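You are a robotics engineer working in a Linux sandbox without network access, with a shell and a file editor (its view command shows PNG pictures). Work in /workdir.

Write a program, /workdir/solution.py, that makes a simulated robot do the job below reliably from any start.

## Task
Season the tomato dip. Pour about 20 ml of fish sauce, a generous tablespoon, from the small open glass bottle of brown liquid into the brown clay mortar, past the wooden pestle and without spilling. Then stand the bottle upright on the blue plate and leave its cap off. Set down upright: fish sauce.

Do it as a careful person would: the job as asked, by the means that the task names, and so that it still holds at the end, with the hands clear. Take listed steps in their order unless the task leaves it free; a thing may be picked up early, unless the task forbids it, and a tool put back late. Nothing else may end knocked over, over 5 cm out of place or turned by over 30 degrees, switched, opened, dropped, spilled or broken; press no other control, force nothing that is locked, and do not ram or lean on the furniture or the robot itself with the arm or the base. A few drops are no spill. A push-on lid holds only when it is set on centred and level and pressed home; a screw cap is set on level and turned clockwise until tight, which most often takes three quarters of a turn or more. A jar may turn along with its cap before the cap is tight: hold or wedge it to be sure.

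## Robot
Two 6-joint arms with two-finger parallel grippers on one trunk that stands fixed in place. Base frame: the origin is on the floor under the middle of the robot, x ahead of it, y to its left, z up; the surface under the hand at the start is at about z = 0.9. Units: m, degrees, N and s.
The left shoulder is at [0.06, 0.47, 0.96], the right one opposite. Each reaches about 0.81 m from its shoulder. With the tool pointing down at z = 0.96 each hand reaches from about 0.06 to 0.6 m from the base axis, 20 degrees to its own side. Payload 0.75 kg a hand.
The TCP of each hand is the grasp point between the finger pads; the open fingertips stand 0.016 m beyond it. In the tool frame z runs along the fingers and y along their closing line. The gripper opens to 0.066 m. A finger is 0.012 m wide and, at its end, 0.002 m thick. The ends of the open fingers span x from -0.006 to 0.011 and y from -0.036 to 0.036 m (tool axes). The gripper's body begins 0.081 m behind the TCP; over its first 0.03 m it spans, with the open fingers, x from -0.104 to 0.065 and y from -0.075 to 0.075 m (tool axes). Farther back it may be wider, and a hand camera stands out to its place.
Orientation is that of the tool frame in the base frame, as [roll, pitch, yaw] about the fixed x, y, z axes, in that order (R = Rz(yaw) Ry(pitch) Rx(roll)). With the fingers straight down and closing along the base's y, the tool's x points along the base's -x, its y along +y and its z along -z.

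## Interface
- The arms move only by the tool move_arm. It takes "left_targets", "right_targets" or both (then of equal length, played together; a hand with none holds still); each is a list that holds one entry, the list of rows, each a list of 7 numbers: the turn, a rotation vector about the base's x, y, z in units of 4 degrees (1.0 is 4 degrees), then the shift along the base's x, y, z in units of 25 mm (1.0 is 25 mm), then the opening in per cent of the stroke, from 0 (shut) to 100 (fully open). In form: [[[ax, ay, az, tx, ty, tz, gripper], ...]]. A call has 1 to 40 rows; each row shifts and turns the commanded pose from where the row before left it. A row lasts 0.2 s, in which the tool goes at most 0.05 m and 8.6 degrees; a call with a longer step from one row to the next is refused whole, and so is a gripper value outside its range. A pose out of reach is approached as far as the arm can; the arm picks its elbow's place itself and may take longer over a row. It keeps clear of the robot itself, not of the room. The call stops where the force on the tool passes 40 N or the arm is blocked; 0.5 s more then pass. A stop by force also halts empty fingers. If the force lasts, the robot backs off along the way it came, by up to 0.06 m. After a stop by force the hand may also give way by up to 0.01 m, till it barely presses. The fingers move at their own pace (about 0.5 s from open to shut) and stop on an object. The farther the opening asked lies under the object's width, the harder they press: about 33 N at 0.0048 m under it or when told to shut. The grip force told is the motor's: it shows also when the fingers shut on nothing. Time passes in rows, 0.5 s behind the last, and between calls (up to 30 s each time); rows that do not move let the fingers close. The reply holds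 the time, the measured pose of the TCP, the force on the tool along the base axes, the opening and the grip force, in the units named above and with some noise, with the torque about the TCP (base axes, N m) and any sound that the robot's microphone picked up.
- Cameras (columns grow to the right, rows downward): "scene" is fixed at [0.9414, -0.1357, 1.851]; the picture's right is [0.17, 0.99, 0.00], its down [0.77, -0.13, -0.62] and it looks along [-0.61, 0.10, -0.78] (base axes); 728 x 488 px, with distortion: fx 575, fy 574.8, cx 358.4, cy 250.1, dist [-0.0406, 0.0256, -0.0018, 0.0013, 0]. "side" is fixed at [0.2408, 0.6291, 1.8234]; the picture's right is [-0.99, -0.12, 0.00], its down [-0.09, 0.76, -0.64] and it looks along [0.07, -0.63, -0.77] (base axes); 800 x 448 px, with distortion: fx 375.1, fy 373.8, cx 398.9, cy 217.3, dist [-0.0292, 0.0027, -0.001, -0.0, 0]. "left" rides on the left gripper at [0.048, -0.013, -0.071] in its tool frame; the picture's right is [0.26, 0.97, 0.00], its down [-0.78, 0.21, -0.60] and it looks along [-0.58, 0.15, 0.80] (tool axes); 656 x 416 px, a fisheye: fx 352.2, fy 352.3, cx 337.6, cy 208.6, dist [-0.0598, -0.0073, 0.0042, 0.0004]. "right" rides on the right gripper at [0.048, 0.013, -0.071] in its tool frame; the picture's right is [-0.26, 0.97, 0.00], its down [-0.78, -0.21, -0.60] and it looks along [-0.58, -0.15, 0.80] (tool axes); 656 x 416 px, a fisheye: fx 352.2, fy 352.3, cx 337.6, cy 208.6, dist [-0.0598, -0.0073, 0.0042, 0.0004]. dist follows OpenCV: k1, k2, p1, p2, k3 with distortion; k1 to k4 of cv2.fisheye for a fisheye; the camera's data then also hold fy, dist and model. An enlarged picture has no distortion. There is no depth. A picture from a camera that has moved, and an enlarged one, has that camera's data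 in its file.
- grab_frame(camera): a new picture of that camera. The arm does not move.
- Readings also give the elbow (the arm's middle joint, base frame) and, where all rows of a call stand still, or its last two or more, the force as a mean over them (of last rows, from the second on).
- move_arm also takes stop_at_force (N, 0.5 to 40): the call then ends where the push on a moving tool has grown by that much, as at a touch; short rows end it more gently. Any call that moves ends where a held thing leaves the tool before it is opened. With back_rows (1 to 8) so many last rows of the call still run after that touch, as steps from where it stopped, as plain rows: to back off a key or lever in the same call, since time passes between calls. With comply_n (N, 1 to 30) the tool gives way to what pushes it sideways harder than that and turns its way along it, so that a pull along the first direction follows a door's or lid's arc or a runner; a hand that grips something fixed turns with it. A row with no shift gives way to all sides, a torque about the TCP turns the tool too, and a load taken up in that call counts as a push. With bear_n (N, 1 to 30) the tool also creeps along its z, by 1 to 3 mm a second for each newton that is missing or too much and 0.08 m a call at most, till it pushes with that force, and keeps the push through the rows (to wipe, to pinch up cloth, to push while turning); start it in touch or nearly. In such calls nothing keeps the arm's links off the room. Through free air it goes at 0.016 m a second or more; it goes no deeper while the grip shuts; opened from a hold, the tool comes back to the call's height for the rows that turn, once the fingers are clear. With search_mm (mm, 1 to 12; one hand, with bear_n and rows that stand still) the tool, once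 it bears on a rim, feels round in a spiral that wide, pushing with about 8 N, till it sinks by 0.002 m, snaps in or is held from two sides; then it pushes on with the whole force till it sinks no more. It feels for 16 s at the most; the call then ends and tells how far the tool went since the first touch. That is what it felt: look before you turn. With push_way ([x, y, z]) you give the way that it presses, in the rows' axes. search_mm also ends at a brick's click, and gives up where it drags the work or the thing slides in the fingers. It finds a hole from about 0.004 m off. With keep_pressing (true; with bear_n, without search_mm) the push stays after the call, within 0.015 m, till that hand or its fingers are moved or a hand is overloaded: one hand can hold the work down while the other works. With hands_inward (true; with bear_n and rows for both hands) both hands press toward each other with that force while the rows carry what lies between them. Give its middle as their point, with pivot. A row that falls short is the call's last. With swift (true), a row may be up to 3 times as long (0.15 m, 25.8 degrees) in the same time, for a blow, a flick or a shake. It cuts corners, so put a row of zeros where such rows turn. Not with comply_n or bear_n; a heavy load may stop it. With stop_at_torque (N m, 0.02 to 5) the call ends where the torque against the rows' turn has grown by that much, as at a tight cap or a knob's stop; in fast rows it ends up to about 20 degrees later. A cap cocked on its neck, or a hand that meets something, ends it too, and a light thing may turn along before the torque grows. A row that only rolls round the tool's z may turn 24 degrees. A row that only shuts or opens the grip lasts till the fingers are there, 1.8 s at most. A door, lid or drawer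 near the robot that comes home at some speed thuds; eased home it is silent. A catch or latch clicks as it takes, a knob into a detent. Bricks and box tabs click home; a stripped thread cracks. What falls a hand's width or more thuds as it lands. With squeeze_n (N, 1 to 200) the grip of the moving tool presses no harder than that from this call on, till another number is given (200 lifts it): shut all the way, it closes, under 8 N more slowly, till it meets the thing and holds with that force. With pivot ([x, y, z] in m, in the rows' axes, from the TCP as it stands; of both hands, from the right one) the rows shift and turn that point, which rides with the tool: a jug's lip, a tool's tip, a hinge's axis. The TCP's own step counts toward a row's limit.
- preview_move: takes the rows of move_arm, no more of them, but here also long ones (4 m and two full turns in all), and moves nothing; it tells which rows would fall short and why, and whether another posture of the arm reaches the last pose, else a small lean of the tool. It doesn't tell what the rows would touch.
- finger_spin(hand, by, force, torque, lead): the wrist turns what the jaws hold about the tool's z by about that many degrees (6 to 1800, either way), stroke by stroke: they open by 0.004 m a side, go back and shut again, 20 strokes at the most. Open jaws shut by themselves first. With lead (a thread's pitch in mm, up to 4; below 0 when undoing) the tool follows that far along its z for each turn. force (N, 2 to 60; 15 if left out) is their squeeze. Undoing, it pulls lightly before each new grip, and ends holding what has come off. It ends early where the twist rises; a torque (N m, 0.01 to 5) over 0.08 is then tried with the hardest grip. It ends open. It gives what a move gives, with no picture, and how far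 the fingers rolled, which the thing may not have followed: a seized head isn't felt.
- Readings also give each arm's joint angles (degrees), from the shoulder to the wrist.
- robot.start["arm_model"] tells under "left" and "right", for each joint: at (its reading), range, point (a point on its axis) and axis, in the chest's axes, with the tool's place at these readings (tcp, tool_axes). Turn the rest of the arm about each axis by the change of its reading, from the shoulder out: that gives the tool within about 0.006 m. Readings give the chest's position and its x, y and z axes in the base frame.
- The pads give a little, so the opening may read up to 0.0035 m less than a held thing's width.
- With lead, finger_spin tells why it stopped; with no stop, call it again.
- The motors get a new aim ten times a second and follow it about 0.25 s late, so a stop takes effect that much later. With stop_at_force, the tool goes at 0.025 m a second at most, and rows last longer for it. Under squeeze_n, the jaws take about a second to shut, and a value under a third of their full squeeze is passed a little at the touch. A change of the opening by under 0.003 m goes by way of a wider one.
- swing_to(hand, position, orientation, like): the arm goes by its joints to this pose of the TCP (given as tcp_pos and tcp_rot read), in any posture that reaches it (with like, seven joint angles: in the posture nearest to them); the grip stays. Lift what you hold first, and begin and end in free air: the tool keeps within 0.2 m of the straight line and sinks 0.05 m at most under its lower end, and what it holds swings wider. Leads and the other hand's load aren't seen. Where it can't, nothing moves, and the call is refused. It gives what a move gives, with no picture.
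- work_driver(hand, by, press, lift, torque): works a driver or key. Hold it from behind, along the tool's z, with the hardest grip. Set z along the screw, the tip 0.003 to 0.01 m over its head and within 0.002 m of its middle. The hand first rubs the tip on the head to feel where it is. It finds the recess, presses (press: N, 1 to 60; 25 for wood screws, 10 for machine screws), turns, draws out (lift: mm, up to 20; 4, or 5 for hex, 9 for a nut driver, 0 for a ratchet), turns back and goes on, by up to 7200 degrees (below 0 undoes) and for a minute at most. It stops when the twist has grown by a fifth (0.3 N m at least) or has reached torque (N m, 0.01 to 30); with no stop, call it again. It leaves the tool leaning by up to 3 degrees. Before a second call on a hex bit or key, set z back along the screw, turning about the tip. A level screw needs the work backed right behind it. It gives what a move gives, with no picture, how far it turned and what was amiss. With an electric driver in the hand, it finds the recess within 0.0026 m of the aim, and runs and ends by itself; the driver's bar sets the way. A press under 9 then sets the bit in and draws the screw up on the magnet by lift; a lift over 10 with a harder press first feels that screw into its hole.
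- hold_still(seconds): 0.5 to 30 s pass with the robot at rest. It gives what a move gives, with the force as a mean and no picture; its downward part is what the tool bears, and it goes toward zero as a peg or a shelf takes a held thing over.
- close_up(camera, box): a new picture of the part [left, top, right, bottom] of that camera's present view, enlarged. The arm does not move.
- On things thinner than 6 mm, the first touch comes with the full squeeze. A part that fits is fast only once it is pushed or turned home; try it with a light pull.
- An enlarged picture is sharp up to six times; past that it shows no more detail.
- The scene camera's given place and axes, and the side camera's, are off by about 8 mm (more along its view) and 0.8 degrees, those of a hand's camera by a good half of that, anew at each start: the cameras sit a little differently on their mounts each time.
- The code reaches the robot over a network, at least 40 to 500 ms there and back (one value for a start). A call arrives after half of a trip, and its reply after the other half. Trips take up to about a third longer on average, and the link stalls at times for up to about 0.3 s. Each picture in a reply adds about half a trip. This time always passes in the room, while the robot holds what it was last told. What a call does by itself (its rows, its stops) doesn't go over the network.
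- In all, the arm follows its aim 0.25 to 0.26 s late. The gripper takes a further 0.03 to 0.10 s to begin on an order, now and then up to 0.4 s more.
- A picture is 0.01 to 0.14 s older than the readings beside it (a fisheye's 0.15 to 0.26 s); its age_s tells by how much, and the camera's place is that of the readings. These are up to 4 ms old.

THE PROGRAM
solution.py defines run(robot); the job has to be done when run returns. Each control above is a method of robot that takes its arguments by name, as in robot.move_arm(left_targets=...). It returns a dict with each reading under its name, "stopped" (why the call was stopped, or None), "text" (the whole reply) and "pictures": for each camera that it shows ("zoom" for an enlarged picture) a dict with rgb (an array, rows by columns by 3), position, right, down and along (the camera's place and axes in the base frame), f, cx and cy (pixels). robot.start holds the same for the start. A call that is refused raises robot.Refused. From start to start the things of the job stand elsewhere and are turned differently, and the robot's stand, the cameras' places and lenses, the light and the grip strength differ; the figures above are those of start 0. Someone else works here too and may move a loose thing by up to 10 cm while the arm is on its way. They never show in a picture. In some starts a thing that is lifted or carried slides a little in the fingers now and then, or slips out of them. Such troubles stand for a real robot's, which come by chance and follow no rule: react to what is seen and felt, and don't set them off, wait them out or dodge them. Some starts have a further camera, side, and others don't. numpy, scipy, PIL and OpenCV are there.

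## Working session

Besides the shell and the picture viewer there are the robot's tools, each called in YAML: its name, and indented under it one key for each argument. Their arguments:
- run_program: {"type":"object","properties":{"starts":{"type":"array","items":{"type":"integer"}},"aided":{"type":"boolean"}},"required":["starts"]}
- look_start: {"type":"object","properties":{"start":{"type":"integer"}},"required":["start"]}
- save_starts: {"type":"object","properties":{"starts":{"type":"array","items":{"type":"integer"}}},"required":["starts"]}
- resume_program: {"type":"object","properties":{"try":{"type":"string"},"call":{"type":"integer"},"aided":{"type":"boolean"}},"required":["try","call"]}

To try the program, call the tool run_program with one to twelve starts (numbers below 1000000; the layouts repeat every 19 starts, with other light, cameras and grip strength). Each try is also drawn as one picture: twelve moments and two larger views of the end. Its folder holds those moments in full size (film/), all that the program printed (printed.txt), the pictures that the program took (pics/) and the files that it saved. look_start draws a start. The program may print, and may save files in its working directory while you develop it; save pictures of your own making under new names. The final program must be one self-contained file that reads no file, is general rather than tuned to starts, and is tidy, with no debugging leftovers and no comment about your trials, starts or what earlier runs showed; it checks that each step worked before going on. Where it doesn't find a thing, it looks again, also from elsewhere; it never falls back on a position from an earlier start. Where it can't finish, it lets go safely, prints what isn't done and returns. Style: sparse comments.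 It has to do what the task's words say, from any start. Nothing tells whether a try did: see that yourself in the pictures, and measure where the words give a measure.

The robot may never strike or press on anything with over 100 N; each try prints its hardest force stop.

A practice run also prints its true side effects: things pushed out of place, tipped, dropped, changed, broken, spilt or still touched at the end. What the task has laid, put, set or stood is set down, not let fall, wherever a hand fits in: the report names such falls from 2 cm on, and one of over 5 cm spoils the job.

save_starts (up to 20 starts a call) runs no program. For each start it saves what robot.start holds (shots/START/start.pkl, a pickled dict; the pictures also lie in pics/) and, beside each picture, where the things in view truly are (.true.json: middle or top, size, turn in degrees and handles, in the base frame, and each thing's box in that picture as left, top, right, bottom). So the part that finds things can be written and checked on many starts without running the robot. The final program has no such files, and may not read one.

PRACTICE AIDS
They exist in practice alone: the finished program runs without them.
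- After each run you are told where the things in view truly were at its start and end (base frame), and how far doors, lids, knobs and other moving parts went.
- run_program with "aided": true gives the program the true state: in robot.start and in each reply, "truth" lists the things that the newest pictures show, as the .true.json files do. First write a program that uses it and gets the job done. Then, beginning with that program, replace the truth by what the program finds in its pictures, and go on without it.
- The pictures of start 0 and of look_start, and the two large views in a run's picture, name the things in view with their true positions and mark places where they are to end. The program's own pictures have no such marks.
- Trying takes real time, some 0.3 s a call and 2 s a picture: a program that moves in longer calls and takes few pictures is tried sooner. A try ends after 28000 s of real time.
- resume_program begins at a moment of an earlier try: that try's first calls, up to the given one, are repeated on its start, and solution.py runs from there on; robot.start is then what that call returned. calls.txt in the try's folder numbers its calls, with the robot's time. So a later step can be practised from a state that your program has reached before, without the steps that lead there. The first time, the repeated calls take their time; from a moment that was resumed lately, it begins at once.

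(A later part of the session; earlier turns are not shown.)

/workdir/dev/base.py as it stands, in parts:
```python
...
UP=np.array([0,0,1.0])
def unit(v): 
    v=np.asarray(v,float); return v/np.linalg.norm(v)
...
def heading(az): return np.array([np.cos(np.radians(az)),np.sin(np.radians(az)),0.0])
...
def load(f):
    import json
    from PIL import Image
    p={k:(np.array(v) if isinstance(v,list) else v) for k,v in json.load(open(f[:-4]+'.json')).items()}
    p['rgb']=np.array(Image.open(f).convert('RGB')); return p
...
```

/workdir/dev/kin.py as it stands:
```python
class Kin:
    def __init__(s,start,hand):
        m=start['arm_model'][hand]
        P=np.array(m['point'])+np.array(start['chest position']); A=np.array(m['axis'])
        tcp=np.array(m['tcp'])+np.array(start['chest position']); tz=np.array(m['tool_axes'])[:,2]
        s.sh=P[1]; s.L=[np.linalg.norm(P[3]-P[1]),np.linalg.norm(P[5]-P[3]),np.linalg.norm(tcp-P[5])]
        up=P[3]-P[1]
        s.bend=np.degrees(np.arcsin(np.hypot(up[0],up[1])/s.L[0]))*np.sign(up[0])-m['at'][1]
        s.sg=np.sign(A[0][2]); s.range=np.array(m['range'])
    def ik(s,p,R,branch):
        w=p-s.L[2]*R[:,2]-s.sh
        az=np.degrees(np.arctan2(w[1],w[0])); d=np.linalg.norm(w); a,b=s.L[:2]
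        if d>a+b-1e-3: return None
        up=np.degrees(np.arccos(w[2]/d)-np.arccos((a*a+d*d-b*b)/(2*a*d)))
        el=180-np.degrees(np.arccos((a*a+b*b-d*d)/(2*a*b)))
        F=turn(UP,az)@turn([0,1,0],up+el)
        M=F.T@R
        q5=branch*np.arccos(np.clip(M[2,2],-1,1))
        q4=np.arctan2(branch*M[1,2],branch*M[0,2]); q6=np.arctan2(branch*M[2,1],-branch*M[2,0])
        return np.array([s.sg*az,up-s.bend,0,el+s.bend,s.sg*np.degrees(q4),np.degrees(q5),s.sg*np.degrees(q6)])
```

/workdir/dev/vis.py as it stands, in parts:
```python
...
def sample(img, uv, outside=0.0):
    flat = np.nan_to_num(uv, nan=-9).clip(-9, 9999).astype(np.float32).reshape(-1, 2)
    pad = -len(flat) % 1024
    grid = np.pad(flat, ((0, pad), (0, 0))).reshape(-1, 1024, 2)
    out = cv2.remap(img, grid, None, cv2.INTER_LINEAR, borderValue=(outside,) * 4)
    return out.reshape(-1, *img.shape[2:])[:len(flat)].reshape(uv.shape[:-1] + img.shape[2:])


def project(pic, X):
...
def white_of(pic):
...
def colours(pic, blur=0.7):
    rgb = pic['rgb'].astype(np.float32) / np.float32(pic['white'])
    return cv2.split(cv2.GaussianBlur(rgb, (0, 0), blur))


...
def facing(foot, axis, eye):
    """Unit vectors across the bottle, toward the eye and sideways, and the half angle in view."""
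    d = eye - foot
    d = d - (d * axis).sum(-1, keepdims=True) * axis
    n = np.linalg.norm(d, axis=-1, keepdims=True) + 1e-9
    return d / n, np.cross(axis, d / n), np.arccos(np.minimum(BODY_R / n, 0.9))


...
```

```bash
cd /workdir/dev; ls ../runs; cat > t.py <<'EOF'
exec(open('base.py').read()); exec(open('kin.py').read())
import glob,json
np.set_printoptions(precision=1,suppress=True,linewidth=200,formatter={'float':lambda x:f'{x:5.1f}'})
s=pickle.load(open('../shots/17/start.pkl','rb')); k=Kin(s,'right')
D=[pickle.load(open(f,'rb')) for f in sorted(glob.glob('../runs/*_start2[123]/steps.pkl'))]
I=[0,1,3,4,5,6]
for i,(p,R,q,t,F) in enumerate(D[0]):
    qc=k.ik(p,R,-1); q0=k.ik(*D[0][0][:2],-1)
    print(f'{t:5.1f}',(qc-q0)[I],*[(qc-d[i][2])[I] for d in D[:2]],np.array(F))
for f in sorted(glob.glob('../runs/*_start2[123]/pics/000_scene.json')): print(json.load(open(f))['position'], glob.glob(f[:-14]+'*.png').__len__())
EOF
python3 t.py
```

```text
002_start10
002_start17
002_start4
003_start17
004_start17
005_start17
006_start21
006_start22
006_start23
  4.3 [  0.0   0.0   0.0   0.0   0.0   0.0] [  0.2  -0.2  -0.2  -0.0  -0.5  -0.2] [  0.2  -0.2   0.1  -0.2  -0.1  -0.1] [  2.7   0.8   3.7]
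  6.0 [  0.0   0.0   0.0   0.0   0.0   0.0] [  0.2  -0.2  -0.3  -0.0  -0.4  -0.2] [  0.1  -0.3   0.0  -0.2  -0.0  -0.1] [  2.4   1.1   3.9]
  6.8 [ -1.0   0.3  -0.3  -0.2   0.9  -0.2] [ -0.1  -0.0  -0.6  -0.2  -0.1  -0.3] [ -0.2  -0.2  -0.3  -0.4   0.5  -0.1] [ -2.0  -0.9   3.2]
  7.7 [ -1.9   0.5  -0.6  -0.3   1.9  -0.4] [ -0.2  -0.2  -0.7  -0.3   0.0  -0.2] [ -0.3  -0.3  -0.6  -0.5   0.5  -0.1] [ -5.2 -10.5  -3.7]
  8.6 [ -2.9   0.8  -0.9  -0.5   2.8  -0.6] [ -0.1  -0.2  -0.7  -0.5   0.2  -0.2] [ -0.2  -0.4  -0.6  -0.6   0.6  -0.1] [ -6.3 -11.4  -2.8]
  9.4 [ -3.9   1.1  -1.3  -0.6   3.7  -0.8] [ -0.1  -0.1  -0.9  -0.5   0.1  -0.3] [ -0.2  -0.3  -0.7  -0.5   0.5  -0.0] [ -5.2 -12.0  -3.5]
 10.3 [ -2.9   0.8  -0.9  -0.5   2.8  -0.6] [  0.3  -0.4  -0.5  -0.3  -0.3  -0.0] [  0.4  -0.6  -0.3  -0.4  -0.2   0.2] [  1.6  -4.6  -1.1]
 11.2 [ -1.9   0.5  -0.6  -0.3   1.9  -0.4] [  0.3  -0.7  -0.2  -0.2  -0.5   0.2] [  0.2  -0.9   0.0  -0.2  -0.2   0.2] [  2.8   3.8   2.0]
 12.0 [ -1.0   0.3  -0.3  -0.2   0.9  -0.2] [  0.3  -0.8  -0.1  -0.3  -0.3   0.3] [  0.2  -1.1   0.3  -0.3  -0.1   0.3] [  4.3   6.5   2.5]
 12.9 [  0.0   0.0   0.0   0.0   0.0   0.0] [  0.2  -1.1   0.1  -0.3  -0.3   0.4] [  0.2  -1.4   0.3  -0.2  -0.0   0.2] [  3.5   6.5   2.4]
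 13.7 [  1.0  -0.2   0.3   0.2  -0.9   0.2] [  0.2  -1.3   0.1  -0.3  -0.3   0.3] [  0.2  -1.6   0.3  -0.2  -0.1   0.2] [  4.4   8.2   1.5]
 14.6 [  0.0   0.0   0.0   0.0   0.0   0.0] [ -0.3  -1.1  -0.2  -0.5   0.4   0.2] [ -0.3  -1.4   0.0  -0.4   0.6   0.1] [ -1.1   5.9   0.5]
 17.3 [  0.0   0.0   0.0   0.0   0.0   0.0] [ -0.3  -1.1  -0.2  -0.5   0.3   0.2] [ -0.1  -1.4  -0.1  -0.4   0.4   0.1] [ -1.0   5.1   0.5]
 18.1 [  0.2   1.1  -1.3   0.1  -0.2  -0.2] [ -0.1  -0.0  -0.7  -0.4   0.0   0.1] [  0.1  -0.3  -0.6  -0.3   0.1  -0.0] [ -1.9 -11.7  -3.9]
 19.0 [  0.4   2.1  -2.5   0.2  -0.5  -0.4] [  0.1   0.1  -0.8  -0.3  -0.2  -0.0] [  0.2  -0.3  -0.7  -0.2  -0.0  -0.1] [ -0.7 -12.2  -3.2]
 19.8 [  0.6   3.2  -3.8   0.3  -0.7  -0.6] [  0.1   0.1  -0.9  -0.3  -0.2  -0.1] [  0.2  -0.2  -0.8  -0.2  -0.1  -0.1] [ -1.1 -12.7  -4.3]
 20.7 [  0.8   4.3  -5.2   0.5  -0.9  -0.8] [  0.1   0.1  -0.9  -0.4  -0.2  -0.2] [  0.2  -0.3  -0.7  -0.2  -0.2  -0.1] [ -1.5 -13.3  -3.9]
 21.6 [  0.6   3.2  -3.8   0.3  -0.7  -0.6] [ -0.1  -1.0   0.1  -0.5   0.1   0.2] [  0.0  -1.4   0.2  -0.4   0.2   0.2] [  1.0   8.6   2.1]
 22.4 [  0.4   2.1  -2.5   0.2  -0.5  -0.4] [  0.0  -1.8   0.1  -0.6   0.1   0.4] [ -0.2  -2.1   0.3  -0.5   0.4   0.2] [  1.5  15.9   0.4]
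 23.3 [  0.2   1.1  -1.3   0.1  -0.2  -0.2] [ -0.2  -2.0   0.5  -0.6   0.2   0.6] [ -0.1  -2.1   0.4  -0.5   0.4   0.2] [  2.6  15.3   0.7]
 24.1 [  0.0   0.0   0.0   0.0   0.0   0.0] [ -0.0  -1.9   0.1  -0.6   0.1   0.4] [ -0.2  -2.1   0.3  -0.5   0.6   0.2] [  0.9  15.0   1.7]
 25.0 [ -0.2  -1.1   1.2  -0.1   0.2   0.1] [ -0.3  -1.8   0.4  -0.7   0.2   0.5] [ -0.3  -2.1   0.4  -0.5   0.5   0.2] [  2.1  14.5   0.6]
 25.9 [  0.0   0.0   0.0   0.0   0.0   0.0] [ -0.0  -0.8  -0.5  -0.6  -0.0   0.4] [ -0.0  -1.0  -0.9  -0.4   0.3  -0.0] [ -1.2  -7.2  -4.2]
 28.5 [  0.0   0.0   0.0   0.0   0.0   0.0] [ -0.0  -0.8  -0.3  -0.6  -0.0   0.4] [ -0.0  -1.0  -0.6  -0.4   0.3  -0.0] [ -0.2  -4.0  -3.4]
 29.4 [  0.0  -0.3  -0.9   0.4  -0.2  -1.2] [ -0.0  -1.0  -0.5  -0.3  -0.2  -0.1] [ -0.0  -1.2  -0.9  -0.1   0.1  -0.1] [ -1.4  -6.8  -5.0]
 30.2 [  0.0  -0.5  -1.8   0.8  -0.3  -2.4] [ -0.0  -1.3  -0.6  -0.2  -0.2  -0.1] [ -0.0  -1.5  -0.8  -0.1  -0.1  -0.1] [  0.5  -5.1  -5.9]
 31.1 [  0.0  -0.7  -2.7   1.2  -0.5  -3.6] [ -0.0  -1.5  -0.7  -0.2  -0.1  -0.2] [ -0.0  -1.7  -0.9  -0.2  -0.1  -0.1] [ -0.7  -3.1  -6.3]
 32.0 [  0.0  -0.9  -3.7   1.6  -0.7  -4.7] [ -0.0  -1.6  -0.8  -0.1  -0.3  -0.3] [ -0.0  -1.8  -0.8  -0.4  -0.3   0.1] [  0.4  -0.8  -7.6]
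 32.8 [  0.0  -0.7  -2.7   1.2  -0.5  -3.6] [ -0.0  -1.4   0.0  -0.6  -0.1   0.3] [ -0.0  -1.6   0.1  -0.7  -0.1   0.4] [  1.9  11.0   2.5]
 33.7 [  0.0  -0.5  -1.8   0.8  -0.3  -2.4] [ -0.0  -1.2   0.1  -0.6   0.0   0.3] [ -0.0  -1.4   0.2  -0.7   0.0   0.4] [ -0.4   8.8   2.9]
 34.6 [  0.0  -0.3  -0.9   0.4  -0.2  -1.2] [ -0.0  -0.9   0.1  -0.6   0.1   0.5] [ -0.0  -1.1   0.2  -0.7   0.2   0.4] [  0.6   7.7   3.4]
 35.4 [  0.0   0.0   0.0   0.0   0.0   0.0] [ -0.0  -0.7  -0.2  -0.6   0.1   0.3] [ -0.0  -0.9   0.1  -0.7   0.1   0.4] [  0.4   8.4   3.8]
 36.3 [  0.0   0.3   0.9  -0.4   0.2   1.2] [  0.1  -0.4  -0.0  -0.6  -0.1   0.4] [ -0.0  -0.6   0.2  -0.7   0.1   0.5] [ -1.4   4.8   3.9]
 37.1 [  0.0   0.0   0.0   0.0   0.0   0.0] [  0.1  -0.7  -0.9  -0.3  -0.2   0.1] [ -0.0  -0.9  -0.8  -0.4  -0.0   0.1] [ -0.2  -5.0  -5.1]
 39.8 [  0.0   0.0   0.0   0.0   0.0   0.0] [  0.1  -0.7  -0.8  -0.3  -0.2   0.1] [ -0.0  -0.9  -0.6  -0.4  -0.0   0.1] [ -0.4  -2.9  -3.3]
 41.3 [  2.4  14.5 -18.8   1.8  -3.0  -4.1] [  0.3   0.3  -1.2  -0.3  -0.4  -0.0] [  0.2   0.0  -1.2  -0.4  -0.4  -0.1] [ -1.2 -14.5  -3.5]
 42.1 [  2.4  14.5 -18.8   1.8  -3.0  -4.1] [  0.3   0.1  -1.0  -0.3  -0.3  -0.0] [  0.2  -0.1  -1.0  -0.4  -0.3  -0.1] [ -1.8 -13.9  -3.7]
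 43.8 [  2.4  14.5 -18.8   1.8  -3.0  -4.1] [  0.3   0.1  -1.0  -0.3  -0.3  -0.0] [  0.2  -0.1  -0.9  -0.4  -0.3  -0.1] [ -1.6 -12.5  -3.6]
 45.2 [  0.0   0.0   0.0   0.0   0.0   0.0] [ -0.4  -1.4  -0.5  -0.6   0.4   0.2] [ -0.2  -2.0   0.4  -0.7   0.2   0.4] [  1.0  13.8   0.8]
 46.1 [  0.0   0.0   0.0   0.0   0.0   0.0] [ -0.4  -1.3  -0.7  -0.6   0.4   0.2] [ -0.1  -2.0   0.2  -0.7   0.2   0.4] [  1.5  14.7   0.2]
 47.8 [  0.0   0.0   0.0   0.0   0.0   0.0] [ -0.4  -1.2  -0.8  -0.6   0.4   0.2] [ -0.1  -1.9   0.2  -0.7   0.1   0.4] [  1.5  13.3   0.1]
 48.6 [  0.0   0.0   0.0   0.0   0.0   0.7] [ -0.2  -1.2  -0.8  -0.4   0.3   0.1] [ -0.1  -1.9   0.1  -0.4   0.1   0.5] [  0.5  14.2   1.6]
 49.5 [  0.0   0.0   0.0   0.0   0.0   1.4] [ -0.2  -1.2  -0.9  -0.4   0.3   0.6] [ -0.0  -1.8   0.1  -0.5  -0.1   0.6] [ -0.4   4.3  -3.7]
 50.4 [  0.0   0.0   0.0   0.0   0.0   2.1] [ -0.1  -1.2  -0.8  -0.4   0.1   0.5] [ -0.0  -1.8   0.1  -0.7  -0.0   0.6] [ -0.4   2.8  -3.5]
 51.4 [  0.0   0.0   0.0   0.0   0.0   2.8] [ -0.1  -1.2  -0.8  -0.4  -0.0   0.3] [ -0.0  -1.8  -0.1  -0.4  -0.0   0.4] [ -1.1   4.8  -1.8]
 52.2 [  0.0   0.0   0.0   0.0   0.0   2.1] [ -0.1  -1.1  -0.8  -0.4  -0.0  -0.4] [ -0.0  -1.7  -0.1  -0.4  -0.0  -0.0] [  1.2   6.9  -2.0]
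 53.2 [  0.0   0.0   0.0   0.0   0.0   1.4] [ -0.1  -1.1  -0.8  -0.3  -0.0  -0.1] [ -0.0  -1.7  -0.1  -0.4  -0.0  -0.3] [  1.1   3.4  -3.5]
 54.1 [  0.0   0.0   0.0   0.0   0.0   0.7] [ -0.0  -1.1  -0.8  -0.5  -0.0  -0.0] [ -0.0  -1.7  -0.1  -0.4  -0.0  -0.0] [  0.2   1.3  -4.6]
 55.0 [  0.0   0.0   0.0   0.0   0.0   0.0] [ -0.0  -1.1  -0.8  -0.5  -0.0  -0.5] [ -0.0  -1.7  -0.1  -0.4   0.1  -0.1] [  0.4  -4.0  -4.9]
[0.0009, 0.6669, 1.6734] 4
[0.4978, -0.7702, 1.6285] 4
[-0.4114, 0.9049, 2.3108] 4
```

save_starts:
  starts: [19,20,21,22,23,24,25,26,27,28,29,30,31,32,33,34,35,36,37,38]

```text
shots/19: start.pkl, pics/000_scene.true.json, pics/000_right.true.json, pics/000_left.true.json, pics/000_side.true.json
shots/20: start.pkl, pics/000_scene.true.json, pics/000_right.true.json, pics/000_left.true.json, pics/000_side.true.json
shots/21: start.pkl, pics/000_scene.true.json, pics/000_right.true.json, pics/000_left.true.json, pics/000_side.true.json
shots/22: start.pkl, pics/000_scene.true.json, pics/000_right.true.json, pics/000_left.true.json, pics/000_side.true.json
shots/23: start.pkl, pics/000_scene.true.json, pics/000_right.true.json, pics/000_left.true.json, pics/000_side.true.json
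shots/24: start.pkl, pics/000_scene.true.json, pics/000_right.true.json, pics/000_left.true.json, pics/000_side.true.json
shots/25: start.pkl, pics/000_scene.true.json, pics/000_right.true.json, pics/000_left.true.json, pics/000_side.true.json
shots/26: start.pkl, pics/000_scene.true.json, pics/000_right.true.json, pics/000_left.true.json, pics/000_side.true.json
shots/27: start.pkl, pics/000_scene.true.json, pics/000_right.true.json, pics/000_left.true.json, pics/000_side.true.json
shots/28: start.pkl, pics/000_scene.true.json, pics/000_right.true.json, pics/000_left.true.json, pics/000_side.true.json
shots/29: start.pkl, pics/000_scene.true.json, pics/000_right.true.json, pics/000_left.true.json, pics/000_side.true.json
shots/30: start.pkl, pics/000_scene.true.json, pics/000_right.true.json, pics/000_left.true.json, pics/000_side.true.json
shots/31: start.pkl, pics/000_scene.true.json, pics/000_right.true.json, pics/000_left.true.json, pics/000_side.true.json
shots/32: start.pkl, pics/000_scene.true.json, pics/000_right.true.json, pics/000_left.true.json, pics/000_side.true.json
shots/33: start.pkl, pics/000_scene.true.json, pics/000_right.true.json, pics/000_left.true.json, pics/000_side.true.json
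shots/34: start.pkl, pics/000_scene.true.json, pics/000_right.true.json, pics/000_left.true.json, pics/000_side.true.json
shots/35: start.pkl, pics/000_scene.true.json, pics/000_right.true.json, pics/000_left.true.json, pics/000_side.true.json
shots/36: start.pkl, pics/000_scene.true.json, pics/000_right.true.json, pics/000_left.true.json, pics/000_side.true.json
shots/37: start.pkl, pics/000_scene.true.json, pics/000_right.true.json, pics/000_left.true.json, pics/000_side.true.json
shots/38: start.pkl, pics/000_scene.true.json, pics/000_right.true.json, pics/000_left.true.json, pics/000_side.true.json
```

```bash
cd /workdir/dev; cat > t.py <<'EOF'
exec(open('base.py').read()); exec(open('vis.py').read())
import json
np.set_printoptions(precision=2,suppress=True,linewidth=200)
out=[]
for i in range(39):
    s=pickle.load(open(f'../shots/{i}/start.pkl','rb'))
    if i>18: print(i,[(c,s['pictures'][c]['position'],int(s['pictures'][c]['f'])) for c in('scene','side') if c in s['pictures']], s['pictures']['left']['f'])
    T={t['name']:t for t in json.load(open(f'../shots/{i}/pics/000_scene.true.json'))['things']}
    p=s['pictures']['scene']; x0,y0,x1,y1=T['clay mortar']['box']; c=((x0+x1)//2,(y0+y1)//2); h=int(max(x1-x0,y1-y0)*0.8)
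    im=np.pad(p['rgb'],((200,200),(200,200),(0,0)))[c[1]+200-h:c[1]+200+h,c[0]+200-h:c[0]+200+h]
    out.append(cv2.resize(im,(180,180),interpolation=cv2.INTER_AREA))
out.append(out[0]*0)
cv2.imwrite('../pics/a.png',np.vstack([np.hstack(out[k:k+8]) for k in range(0,40,8)])[...,::-1])
EOF
python3 t.py
```

```text
19 [('scene', array([0.73, 0.69, 1.63]), 506), ('side', array([ 0.81, -0.58,  1.71]), 501)] 352.2
20 [('scene', array([0.03, 0.57, 1.77]), 430), ('side', array([ 0.28, -0.58,  1.87]), 600)] 352.2
21 [('scene', array([0.  , 0.67, 1.67]), 470), ('side', array([0.85, 0.6 , 1.62]), 600)] 352.2
22 [('scene', array([ 0.5 , -0.77,  1.63]), 605), ('side', array([0.78, 0.65, 1.63]), 554)] 352.2
23 [('scene', array([-0.41,  0.9 ,  2.31]), 631), ('side', array([ 0.83, -0.5 ,  1.79]), 508)] 352.2
24 [('scene', array([-0.04, -0.55,  1.76]), 575), ('side', array([0.61, 0.67, 1.76]), 472)] 352.2
25 [('scene', array([ 0.3 , -0.68,  1.84]), 631), ('side', array([ 0.96, -0.73,  2.08]), 600)] 352.2
26 [('scene', array([-0.09,  0.35,  1.93]), 534), ('side', array([ 0.91, -0.4 ,  1.85]), 600)] 352.2
27 [('scene', array([ 0.18, -0.65,  1.85]), 631), ('side', array([0.88, 0.63, 1.69]), 543)] 352.2
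28 [('scene', array([-0.08, -0.6 ,  1.7 ]), 627), ('side', array([0.96, 0.39, 1.7 ]), 574)] 352.2
29 [('scene', array([ 0.83, -0.42,  1.91]), 631), ('side', array([0.93, 0.66, 1.63]), 580)] 352.2
30 [('scene', array([0.18, 0.62, 1.81]), 506), ('side', array([0.97, 0.17, 1.81]), 600)] 352.2
31 [('scene', array([0.96, 0.59, 1.61]), 574), ('side', array([0.39, 0.53, 1.91]), 471)] 352.2
32 [('scene', array([ 0.04, -0.58,  1.8 ]), 604), ('side', array([0.87, 0.42, 1.78]), 600)] 352.2
33 [('scene', array([0.91, 0.31, 1.84]), 631), ('side', array([ 0.77, -0.68,  1.62]), 515)] 352.2
34 [('scene', array([0.78, 0.42, 1.86]), 619), ('side', array([0.05, 0.74, 2.13]), 532)] 352.2
35 [('scene', array([0.79, 0.57, 1.71]), 587), ('side', array([ 0.72, -0.66,  1.67]), 510)] 352.2
36 [('scene', array([ 0.96, -0.52,  1.67]), 576), ('side', array([0.92, 0.56, 1.67]), 600)] 352.2
37 [('scene', array([0.83, 0.68, 1.61]), 609), ('side', array([-0.06,  0.66,  1.61]), 491)] 352.2
38 [('scene', array([-0.09, -0.61,  1.69]), 620), ('side', array([0.79, 0.61, 1.69]), 511)] 352.2
```

View /workdir/pics/a.png

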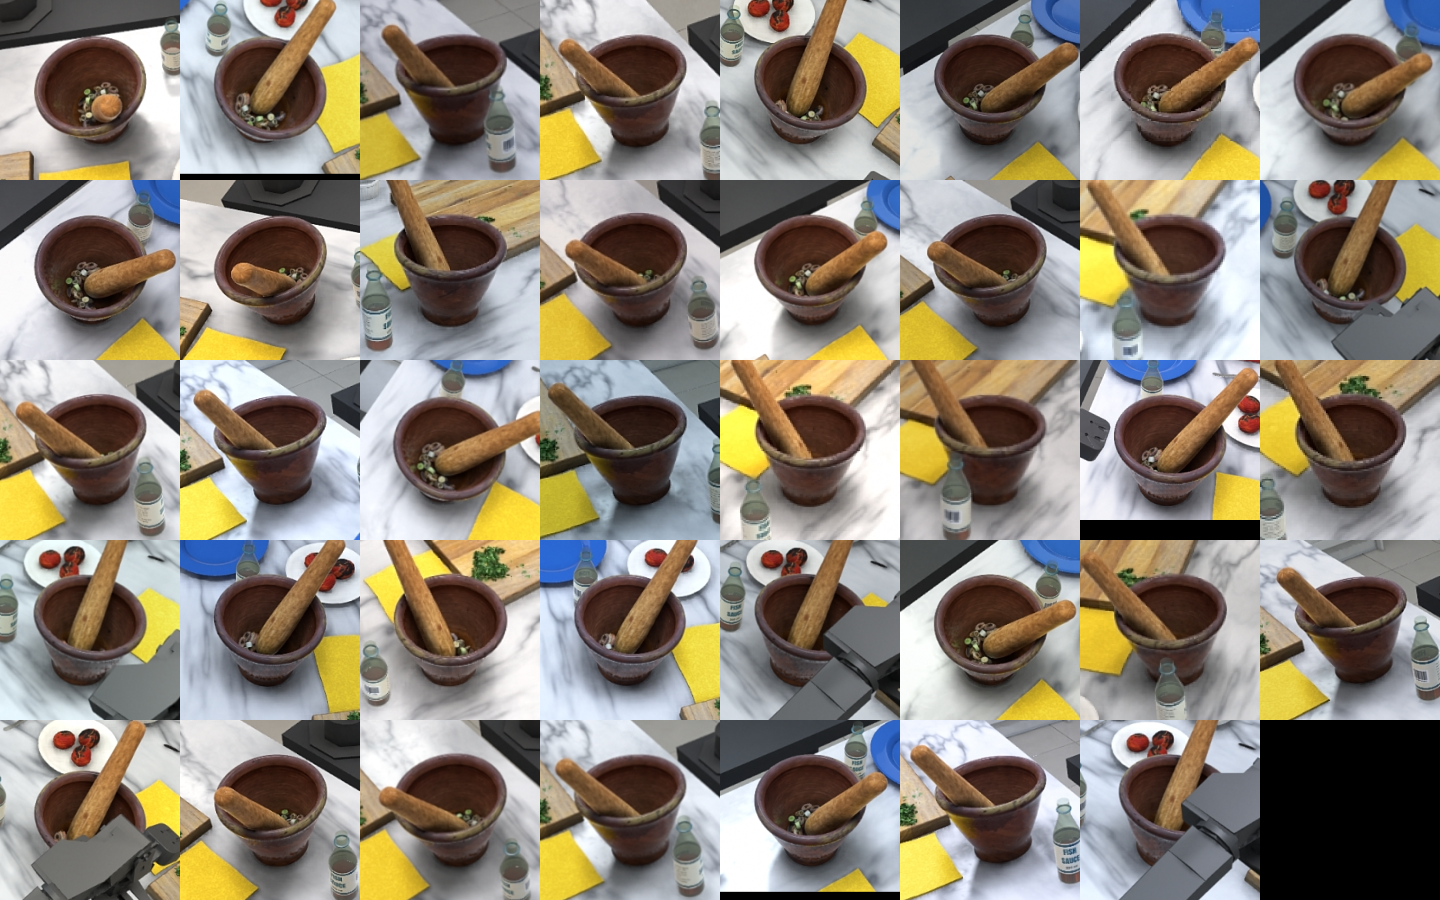

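```bash
cd /workdir/dev; cat > vis2.py <<'EOF'
PLATE_R, PLATE_RIM, PLATE_FLOOR = 0.134, 0.023, 0.009
MORTAR_R, MORTAR_H, MORTAR_FOOT_R = 0.106, 0.162, 0.062
PESTLE_LEAN, PESTLE_LENGTH = 28, 0.3


def box_grid(centre, span, step):
    axes = [np.arange(-round(s / step), round(s / step) + 1) * step for s in span]
    return centre + np.stack(np.meshgrid(*axes, indexing='ij'), -1).reshape(-1, 3)


def find_round(pic, mask, arcs, centre, span):
    """Place on the counter where the mask's edge best follows the arcs (radius, height, angles from the eye)."""
    def score(feet, gap):
        u, v, _ = (a[:, None] for a in facing(feet, UP, pic['position']))
        edges = []
        for r, z, angles in arcs:
            a = np.radians(angles)[:, None]
            out, mid = np.cos(a) * u + np.sin(a) * v, feet[:, None] + z * UP
            edges.append(sample(mask, project(pic, mid + (r - gap) * out))
                         - sample(mask, project(pic, mid + (r + gap) * out), 1.0))
        return np.maximum(np.hstack(edges), 0).mean(1)

    for gap, step in ((0.014, 0.008), (0.007, 0.003), (0.0035, 0.001)):
        feet = box_grid(centre, span, step)
        centre, span = feet[score(feet, gap).argmax()], (2 * step, 2 * step, 0)
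    return centre, score(centre[None], 0.006)[0]


def find_plate(pic, centre, span):
    r, g, b = colours(pic)
    blue = np.clip(((b - np.maximum(g, r)) / (b + 30) - 0.07) / 0.12, 0, 1)
    return find_round(pic, blue, [(PLATE_R, PLATE_RIM, np.arange(0, 360, 6))], centre, span)


def find_mortar(pic, centre, span):
    r, g, b = colours(pic)
    clay = np.clip(((r - g - 1.1 * np.maximum(g - b, 0)) / (r + 20) - 0.02) / 0.07, 0, 1)
    arcs = [(MORTAR_R, MORTAR_H - 0.008, np.arange(70, 291, 5)), (MORTAR_FOOT_R, 0.006, np.arange(-60, 61, 12))]
    return find_round(pic, clay, arcs, centre, span)


def pestle_axis(mortar, azimuth, n):
    way = heading(azimuth) * np.sin(np.radians(PESTLE_LEAN)) + UP * np.cos(np.radians(PESTLE_LEAN))
    return mortar + 0.02 * UP - 0.008 * heading(azimuth) + np.linspace(0.03, PESTLE_LENGTH - 0.01, n)[:, None] * way


def pestle_scores(pic, mortar, azimuths):
    r, g, b = colours(pic)
    wood = np.clip(np.minimum((g - b) / (r + 20) - 0.1, (r - g) / (r + 20) - 0.1) / 0.06, 0, 1)
    wood *= np.clip((np.minimum(g, 1.6 * (g - b) + 10) / (r + 1) - 0.5) / 0.08, 0, 1)
    scores = []
    for az in azimuths:
        X = pestle_axis(mortar, az, 24)[6:]
        side = unit(np.cross(X[-1] - X[0], pic['position'] - X[0]))
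        on, beside = (np.mean([sample(wood, project(pic, X + s * side)) for s in offsets], 0)
                      for offsets in ((-0.012, 0, 0.012), (-0.036, 0.036)))
        scores.append((on - 0.8 * beside).mean())
    return np.array(scores)
EOF
cat > t.py <<'EOF'
exec(open('base.py').read()); exec(open('vis.py').read()); exec(open('vis2.py').read())
import json
np.set_printoptions(precision=0,suppress=True,linewidth=200)
AZ=np.arange(-180,180,5)
for i in range(39):
    s=pickle.load(open(f'../shots/{i}/start.pkl','rb'))
    T={t['name']:t for t in json.load(open(f'../shots/{i}/pics/000_scene.true.json'))['things']}
    line=f'{i:2d}'
    for c in('scene','side'):
        p=s['pictures'][c]; p['white']=white_of(p); t=time.time()
        m,qm=find_mortar(p,np.array([0.55,0,0.9]),(0.3,0.7,0)); pl,qp=find_plate(p,np.array([0.55,0,0.9]),(0.3,0.7,0))
        S=pestle_scores(p,m,AZ); k=S.argmax(); far=np.abs((AZ-AZ[k]+180)%360-180)>45
        em=1000*(m-T['clay mortar']['centre'])[:2]; ep=1000*(pl-T['dinner plate']['centre'])[:2]
        line+=f' | m {em[0]:4.0f}{em[1]:4.0f} {qm:.2f} p {ep[0]:4.0f}{ep[1]:4.0f} {qp:.2f} d {(em-ep)[0]:3.0f}{(em-ep)[1]:4.0f} az {AZ[k]:4d} {S[k]:.2f} {S[far].max():.2f}'
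    print(line)
print(time.time()-t)
EOF
python3 t.py
```

```text
 0 | m   -2  21 0.81 p  -17  25 0.58 d  15  -4 az   30 0.22 0.10 | m   24  -5 0.72 p   20  -4 0.56 d   4  -1 az  110 0.07 0.03
 1 | m   -4 -21 0.63 p   -4 -19 0.93 d  -0  -2 az   25 0.31 0.31 | m   -3   3 0.68 p   -9   1 0.70 d   6   2 az    0 0.22 0.07
 2 | m   18 -18 0.72 p   12 -17 0.57 d   6  -1 az  -25 0.31 0.22 | m    0  13 0.67 p   -1   6 0.82 d   1   7 az   70 0.20 0.20
 3 | m  -11  17 0.73 p  -22   6 0.70 d  11  11 az  -25 0.14 0.09 | m    2  -9 0.66 p   -2  -3 0.74 d   4  -6 az  -85 0.68 0.63
 4 | m   -4  14 0.59 p   -6   7 0.94 d   2   7 az -155 0.91 0.38 | m   -4  -6 0.80 p   -4  -8 0.72 d  -0   2 az   50 0.23 0.20
 5 | m  -10   3 0.86 p  -25  20 0.50 d  15 -17 az   15 0.62 0.42 | m  -12   4 0.74 p  -15   0 0.69 d   3   4 az  -25 0.09 0.04
 6 | m   13 -29 0.70 p   11 -41 0.81 d   2  12 az  -50 0.61 0.52 | m   -9  -5 0.68 p   -9 -12 0.51 d   0   7 az  115 0.12 0.10
 7 | m  -12  25 0.85 p  -20  45 0.50 d   8 -20 az  -35 0.66 0.50 | m    7   4 0.79 p    7   0 0.74 d   0   4 az   20 0.26 0.20
 8 | m   -6  17 0.75 p  -13  27 0.67 d   7 -10 az   20 0.48 0.31 | m   -2  23 0.67 p    0  16 0.72 d  -2   7 az  115 0.31 0.20
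 9 | m    9 -15 0.95 p    5 -14 0.69 d   4  -1 az   45 0.20 0.05 | m    3   6 0.70 p    7  12 0.66 d  -4  -6 az -165 0.43 0.22
10 | m   -3   6 0.68 p   -3  -1 0.55 d   0   7 az   20 0.27 0.26 | m    2 -12 0.68 p    1  -8 0.75 d   1  -4 az   20 0.10 0.04
11 | m   13  20 0.79 p    3  15 0.69 d  10   5 az   45 0.21 0.13 | m    2  -2 0.53 p    4  10 0.63 d  -2 -12 az -155 0.30 0.12
12 | m  -10   0 0.84 p  -17   1 0.59 d   7  -1 az   10 0.56 0.21 | m    5   4 0.77 p    2   2 0.69 d   3   2 az  -30 0.07 0.03
13 | m   -9   5 0.81 p  -13   3 0.70 d   4   2 az   15 0.22 0.18 | m  -13   3 0.61 p  -10  -4 0.96 d  -3   7 az -175 0.56 0.19
14 | m   -9   7 0.69 p  -10  -0 0.70 d   1   7 az   15 0.05 0.01 | m    1  -5 0.52 p    2  -3 0.86 d  -1  -2 az   25 0.13 0.09
15 | m   19  -3 0.60 p   26   8 0.62 d  -7 -11 az -155 0.86 0.29 | m   -3   2 0.74 p   -7   1 0.89 d   4   1 az   60 0.40 0.28
16 | m    3   1 0.79 p   -1   0 0.68 d   4   1 az   10 0.15 0.04 | m    6  11 0.78 p   -4  17 0.58 d  10  -6 az  -20 0.57 0.41
17 | m   26  21 0.63 p   16   4 0.72 d  10  17 az  -30 0.05 0.01 | m    4  19 0.73 p    7  33 0.53 d  -3 -14 az   20 0.11 0.05
18 | m   -1  -4 0.78 p   -1   1 0.70 d  -0  -5 az   20 0.29 0.15 | m   -6 -19 0.63 p  -13 -10 0.52 d   7  -9 az  -10 0.13 0.00
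19 | m   -7   4 0.70 p  -14   0 0.67 d   7   4 az    0 0.40 0.00 | m   -1   1 0.85 p  -11   8 0.52 d  10  -7 az  -40 0.60 0.37
20 | m   15 -15 0.81 p   19 -13 0.57 d  -4  -2 az   40 0.24 0.15 | m   -1  -3 0.65 p   -5   3 0.75 d   4  -6 az -125 0.40 0.27
21 | m  -17  43 0.54 p  -21  25 0.63 d   4  18 az   15 0.25 0.13 | m   15  20 0.75 p    9  13 0.70 d   6   7 az  -25 0.15 0.05
22 | m   -4  -5 0.80 p   -6   9 0.61 d   2 -14 az  -80 0.50 0.15 | m   -6  -9 0.73 p  -15  -8 0.58 d   9  -1 az    5 0.10 0.00
23 | m   -7   7 0.71 p  -10  -4 0.56 d   3  11 az   25 0.30 0.27 | m    4  -9 0.80 p   -3 -10 0.64 d   7   1 az   20 0.43 0.42
24 | m    2  20 0.76 p    3  31 0.58 d  -1 -11 az -140 0.48 0.28 | m    7   1 0.77 p    2   1 0.72 d   5   0 az   10 0.32 0.17
25 | m   11   6 0.88 p   17  21 0.56 d  -6 -15 az -105 0.69 0.16 | m    2 -10 0.79 p   -3 -12 0.69 d   5   2 az  -40 0.43 0.37
26 | m   -7  -4 0.63 p  -12  -9 0.88 d   5   5 az  130 0.54 0.29 | m    7   1 0.85 p    2   8 0.65 d   5  -7 az  -30 0.62 0.49
27 | m   -1   3 0.87 p    2   6 0.70 d  -3  -3 az -115 0.66 0.06 | m  -10 -15 0.85 p  -12 -15 0.72 d   2   0 az   30 0.13 0.03
28 | m    0  -5 0.55 p    1   9 0.67 d  -1 -14 az -150 0.60 0.19 | m  -14 -19 0.75 p  -20  -8 0.54 d   6 -11 az   15 0.25 0.13
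29 | m    7 -11 0.81 p    6 -13 0.69 d   1   2 az  -50 0.61 0.51 | m    7  -3 0.74 p    3  -1 0.65 d   4  -2 az    5 0.26 0.12
30 | m  -15  -4 0.62 p  -11 -12 0.74 d  -4   8 az   85 0.11 0.09 | m    1  -3 0.94 p   -3  -4 0.71 d   4   1 az   50 0.11 0.04
31 | m    0 -50 0.68 p   -5 -28 0.52 d   5 -22 az    0 0.23 0.02 | m    3 -14 0.79 p    2 -11 0.71 d   1  -3 az   50 0.22 0.15
32 | m    3   2 0.56 p   14   9 0.83 d -11  -7 az   20 0.30 0.13 | m   21  -3 0.79 p   13  -3 0.69 d   8   0 az   35 0.15 0.11
33 | m  -12   6 0.86 p  -11   7 0.76 d  -1  -1 az   50 0.24 0.10 | m  -10   7 0.84 p  -18  19 0.59 d   8 -12 az  -35 0.55 0.53
34 | m   -7   0 0.83 p  -14   0 0.66 d   7   0 az   45 0.35 0.15 | m    5 -16 0.78 p    2  -5 0.59 d   3 -11 az   40 0.44 0.25
35 | m   -9  -3 0.75 p  -17 -11 0.75 d   8   8 az   -5 0.17 0.11 | m   -2  -2 0.81 p  -20   8 0.48 d  18 -10 az  -45 0.76 0.69
36 | m   16 -14 0.60 p   22 -31 0.85 d  -6  17 az    0 0.41 0.12 | m   14  -4 0.80 p   12  -3 0.71 d   2  -1 az   -5 0.06 0.03
37 | m   34  16 0.73 p   20   5 0.71 d  14  11 az  -30 0.05 0.00 | m   15  -4 0.66 p   15  -3 0.51 d  -0  -1 az   25 0.12 0.10
38 | m   11  20 0.41 p    8  42 0.49 d   3 -22 az -150 0.32 0.04 | m    1 -11 0.72 p  -13  -1 0.54 d  14 -10 az   25 0.32 0.25
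0.27133965492248535
```

```bash
cd /workdir/dev; cat > vis2.py <<'EOF'
PLATE_R, PLATE_RIM, PLATE_FLOOR = 0.134, 0.023, 0.009
MORTAR_R, MORTAR_H, MORTAR_FOOT_R = 0.106, 0.162, 0.062
PESTLE_LEAN, PESTLE_LENGTH = 28, 0.3


def box_grid(centre, span, step):
    axes = [np.arange(-round(s / step), round(s / step) + 1) * step for s in span]
    return centre + np.stack(np.meshgrid(*axes, indexing='ij'), -1).reshape(-1, 3)


def find_round(pic, mask, shade, arcs, centre, span):
    """Place on the counter where an outline of arcs (radius, height, angles from the eye) fits best.

    The mask finds the thing, the edges of shade refine it. Returns the place and the share of the outline seen.
    """
    def steps(img, feet, gap):
        u, v, _ = (a[:, None] for a in facing(feet, UP, pic['position']))
        edges = []
        for r, z, angles in arcs:
            a = np.radians(angles)[:, None]
            out, mid = np.cos(a) * u + np.sin(a) * v, feet[:, None] + z * UP
            edges.append(sample(img, project(pic, mid + (r - gap) * out), np.nan)
                         - sample(img, project(pic, mid + (r + gap) * out), np.nan))
        return np.nan_to_num(np.hstack(edges))

    for gap, step in ((0.014, 0.008), (0.008, 0.003)):
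        feet = box_grid(centre, span, step)
        centre, span = feet[np.maximum(steps(mask, feet, gap), 0).mean(1).argmax()], (0.015, 0.015, 0)
    seen = steps(mask, centre[None], 0.012)[0].clip(0, 1)
    feet = box_grid(centre, (0.012, 0.012, 0), 0.001)
    return feet[(np.abs(steps(shade, feet, 0.003)) @ seen).argmax()], seen.mean()


def find_plate(pic, centre, span):
    r, g, b = colours(pic)
    blue = b - np.maximum(g, r)
    mask = np.clip((blue / (b + 30) - 0.07) / 0.12, 0, 1)
    return find_round(pic, mask, blue, [(PLATE_R, PLATE_RIM, np.arange(0, 360, 6))], centre, span)


def find_mortar(pic, centre, span):
    r, g, b = colours(pic)
    mask = np.clip(((r - g - 1.1 * np.maximum(g - b, 0)) / (r + 20) - 0.02) / 0.07, 0, 1)
    arcs = [(MORTAR_R, MORTAR_H - 0.006, np.arange(70, 291, 5)), (MORTAR_FOOT_R, 0.004, np.arange(-60, 61, 12))]
    return find_round(pic, mask, g, arcs, centre, span)


def pestle_axis(mortar, azimuth, n):
    way = heading(azimuth) * np.sin(np.radians(PESTLE_LEAN)) + UP * np.cos(np.radians(PESTLE_LEAN))
    return mortar + 0.025 * UP - 0.005 * heading(azimuth) + np.linspace(0.02, PESTLE_LENGTH - 0.01, n)[:, None] * way


def pestle_scores(pic, mortar, azimuths):
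    """Length of lone wooden shaft that shows along each way the pestle may lean."""
    r, g, b = colours(pic)
    eye, rim = pic['position'], mortar + MORTAR_H * UP
    clay = np.percentile(sample(g, project(pic, box_grid(rim, (0.06, 0.06, 0), 0.005))), 25)
    wood = np.clip(np.minimum.reduce([(g - b) / (r + 20) / 0.07 - 1, (r - g) / (r + 20) / 0.06 - 1.5,
                                      g / (clay + 5) / 0.4 - 3.2, g / (r + 1) / 0.05 - 10]), 0, 1)
    scores = []
    for az in azimuths:
        X = pestle_axis(mortar, az, 28)
        across = np.cross(X[-1] - X[0], unit(eye - X[0]))
        on, beside = (np.mean([sample(wood, project(pic, X + s * unit(across))) for s in offsets], 0)
                      for offsets in ((-0.012, 0, 0.012), (-0.038, 0.038)))
        through = X + (eye - X) * ((rim[2] - X[:, 2]) / (eye[2] - X[:, 2]))[:, None]
        shows = (X[:, 2] > rim[2]) | (np.linalg.norm(through - rim, axis=1) < MORTAR_R - 0.015)
        scores.append(((on - 0.7 * beside - 0.3) * shows).mean() * (np.linalg.norm(across) + 0.04))
    return np.array(scores)
EOF
cat > t.py <<'EOF'
exec(open('base.py').read()); exec(open('vis.py').read()); exec(open('vis2.py').read())
import json
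np.set_printoptions(precision=1,suppress=True,linewidth=200)
AZ=np.arange(-180,180,5); E=[];A=[]
for i in range(39):
    s=pickle.load(open(f'../shots/{i}/start.pkl','rb'))
    T={t['name']:t for t in json.load(open(f'../shots/{i}/pics/000_scene.true.json'))['things']}
    for c in('scene','side'):
        p=s['pictures'][c]; p['white']=white_of(p); t=time.time()
        m,qm=find_mortar(p,np.array([0.55,0,0.9]),(0.3,0.7,0)); pl,qp=find_plate(p,np.array([0.55,0,0.9]),(0.3,0.7,0))
        S=pestle_scores(p,m,AZ); k=S.argmax(); far=np.abs((AZ-AZ[k]+180)%360-180)>45
        em=1000*(m-T['clay mortar']['centre']); ep=1000*(pl-T['dinner plate']['centre'])
        u,v,_=facing(m,UP,p['position']); u2,v2,_=facing(pl,UP,p['position'])
        E.append([em@u,em@v,ep@u2,ep@v2,(em-ep)@u,(em-ep)@v,qm*100,qp*100]); A.append(AZ[k])
        if abs(AZ[k]-25)>15 or qm<0.6 or qp<0.6 or np.hypot(*E[-1][4:6])>14: print(i,c,np.array(E[-1]),AZ[k],round(S[k],3),round(S[far].max(),3))
E=np.array(E); print(E.mean(0),E.std(0),E.min(0),np.median(A))
EOF
python3 t.py
```

```text
0 side [-11.4 -21.7 -12.  -15.5  -1.4  -4.8  85.5  59.2] 15 0.081 0.054
1 side [ 7.3  4.4  1.1  6.3  4.3 -1.3 75.7 91. ] -10 0.074 0.041
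2 scene [ -3.9 -24.4  -0.1 -21.4   1.5  -3.7  86.2  83. ] -35 0.06 0.059
3 scene [15.3 16.3 -5.3 18.6 15.  -3.  85.2 91. ] 20 0.056 0.032
5 scene [ -7.7  -5.1 -26.6 -10.   20.5  -1.8  84.4  68.9] 25 0.093 0.037
6 side [ 4.8 14.2  5.2 12.4  3.   0.9 85.7 54.6] 20 0.131 0.067
7 scene [-26.6   7.9 -43.    6.3  14.5  -6.4  84.   72.1] 25 0.104 0.026
10 scene [ 8.1  2.6  3.2  0.   5.2  1.5 87.5 54.9] 20 0.135 0.062
10 side [ -9.6  -2.  -10.    0.6   0.3  -3.1  74.   81.6] 0 0.061 0.043
11 side [ 0.5  0.9 -5.5 -2.7  4.1  5.8 53.2 82.9] 20 0.188 0.057
12 side [10.3 -2.5  6.5 -1.6  4.9  1.4 85.9 78.3] -40 0.056 0.053
14 scene [12.2  5.6  7.4  8.4  6.  -3.7 85.6 91.4] 5 0.066 0.049
15 side [ 5.   3.  -1.1  6.9  5.  -4.  76.5 99.8] 0 0.091 0.048
17 scene [ 35.5 -15.8  15.5  -9.3  23.6  -2.3  85.6  73.3] -30 0.058 0.056
18 side [-11.7   0.5 -10.4   2.   -2.   -3.8  85.1  78.3] -20 0.07 0.056
21 scene [51.4 -5.2 33.   0.2 18.6 -9.7 79.9 65.6] 0 0.05 0.035
21 side [28.9 -3.5 18.4  1.7 11.3  1.7 85.4 70. ] -35 0.062 0.056
22 side [ -7.    1.8 -11.2   2.2   2.6  -4.4  84.8  78.3] -25 0.065 0.054
24 side [ 4.6 -6.6  5.8 -1.  -0.6 -4.1 81.5 96.7] 0 0.081 0.041
28 scene [ 3.3  1.5 -3.  -2.8  4.6  5.4 58.3 88.1] 20 0.195 0.054
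29 side [ 6.2 -7.9  6.6 -2.6  1.6 -2.5 86.7 74.8] -50 0.057 0.049
31 scene [-39.3 -24.7 -19.8 -19.8 -13.8 -13.   75.2  71.2] -35 0.078 0.075
32 scene [ -5.8   0.1 -12.8   8.3   9.4  -0.1  59.6  99. ] 20 0.165 -0.012
32 side [  9.7 -18.6  12.5 -10.1   4.1  -3.5  85.5  74.2] -30 0.05 0.047
35 side [  1.2  -1.9 -12.7  -6.5  14.6   2.7  85.   72.8] 25 0.117 0.032
36 scene [28.7 -4.8 38.3 -4.7 -5.6 13.  86.1 95.8] 35 0.067 0.015
36 side [  6.  -14.9   7.8 -10.6   2.2  -2.3  86.2  72.4] -35 0.062 0.06
37 scene [ 30.5 -28.4  18.4 -15.   18.1  -8.1  85.1  72.7] 25 0.055 0.049
38 scene [-18.6 -11.6 -37.3 -12.9   8.   17.5  45.6  64.3] 20 0.178 0.049
38 side [ -5.6  -5.2  -6.6   3.1  -1.3 -11.1  83.3  74.7] -15 0.061 0.053
[ 2.4 -1.4 -2.4 -0.6  4.5 -0.7 83.5 83. ] [14.5  9.5 14.9  8.5  6.1  4.6  8.6 11.5] [-39.3 -28.4 -43.  -21.4 -13.8 -13.   45.6  54.6] 20.0
```

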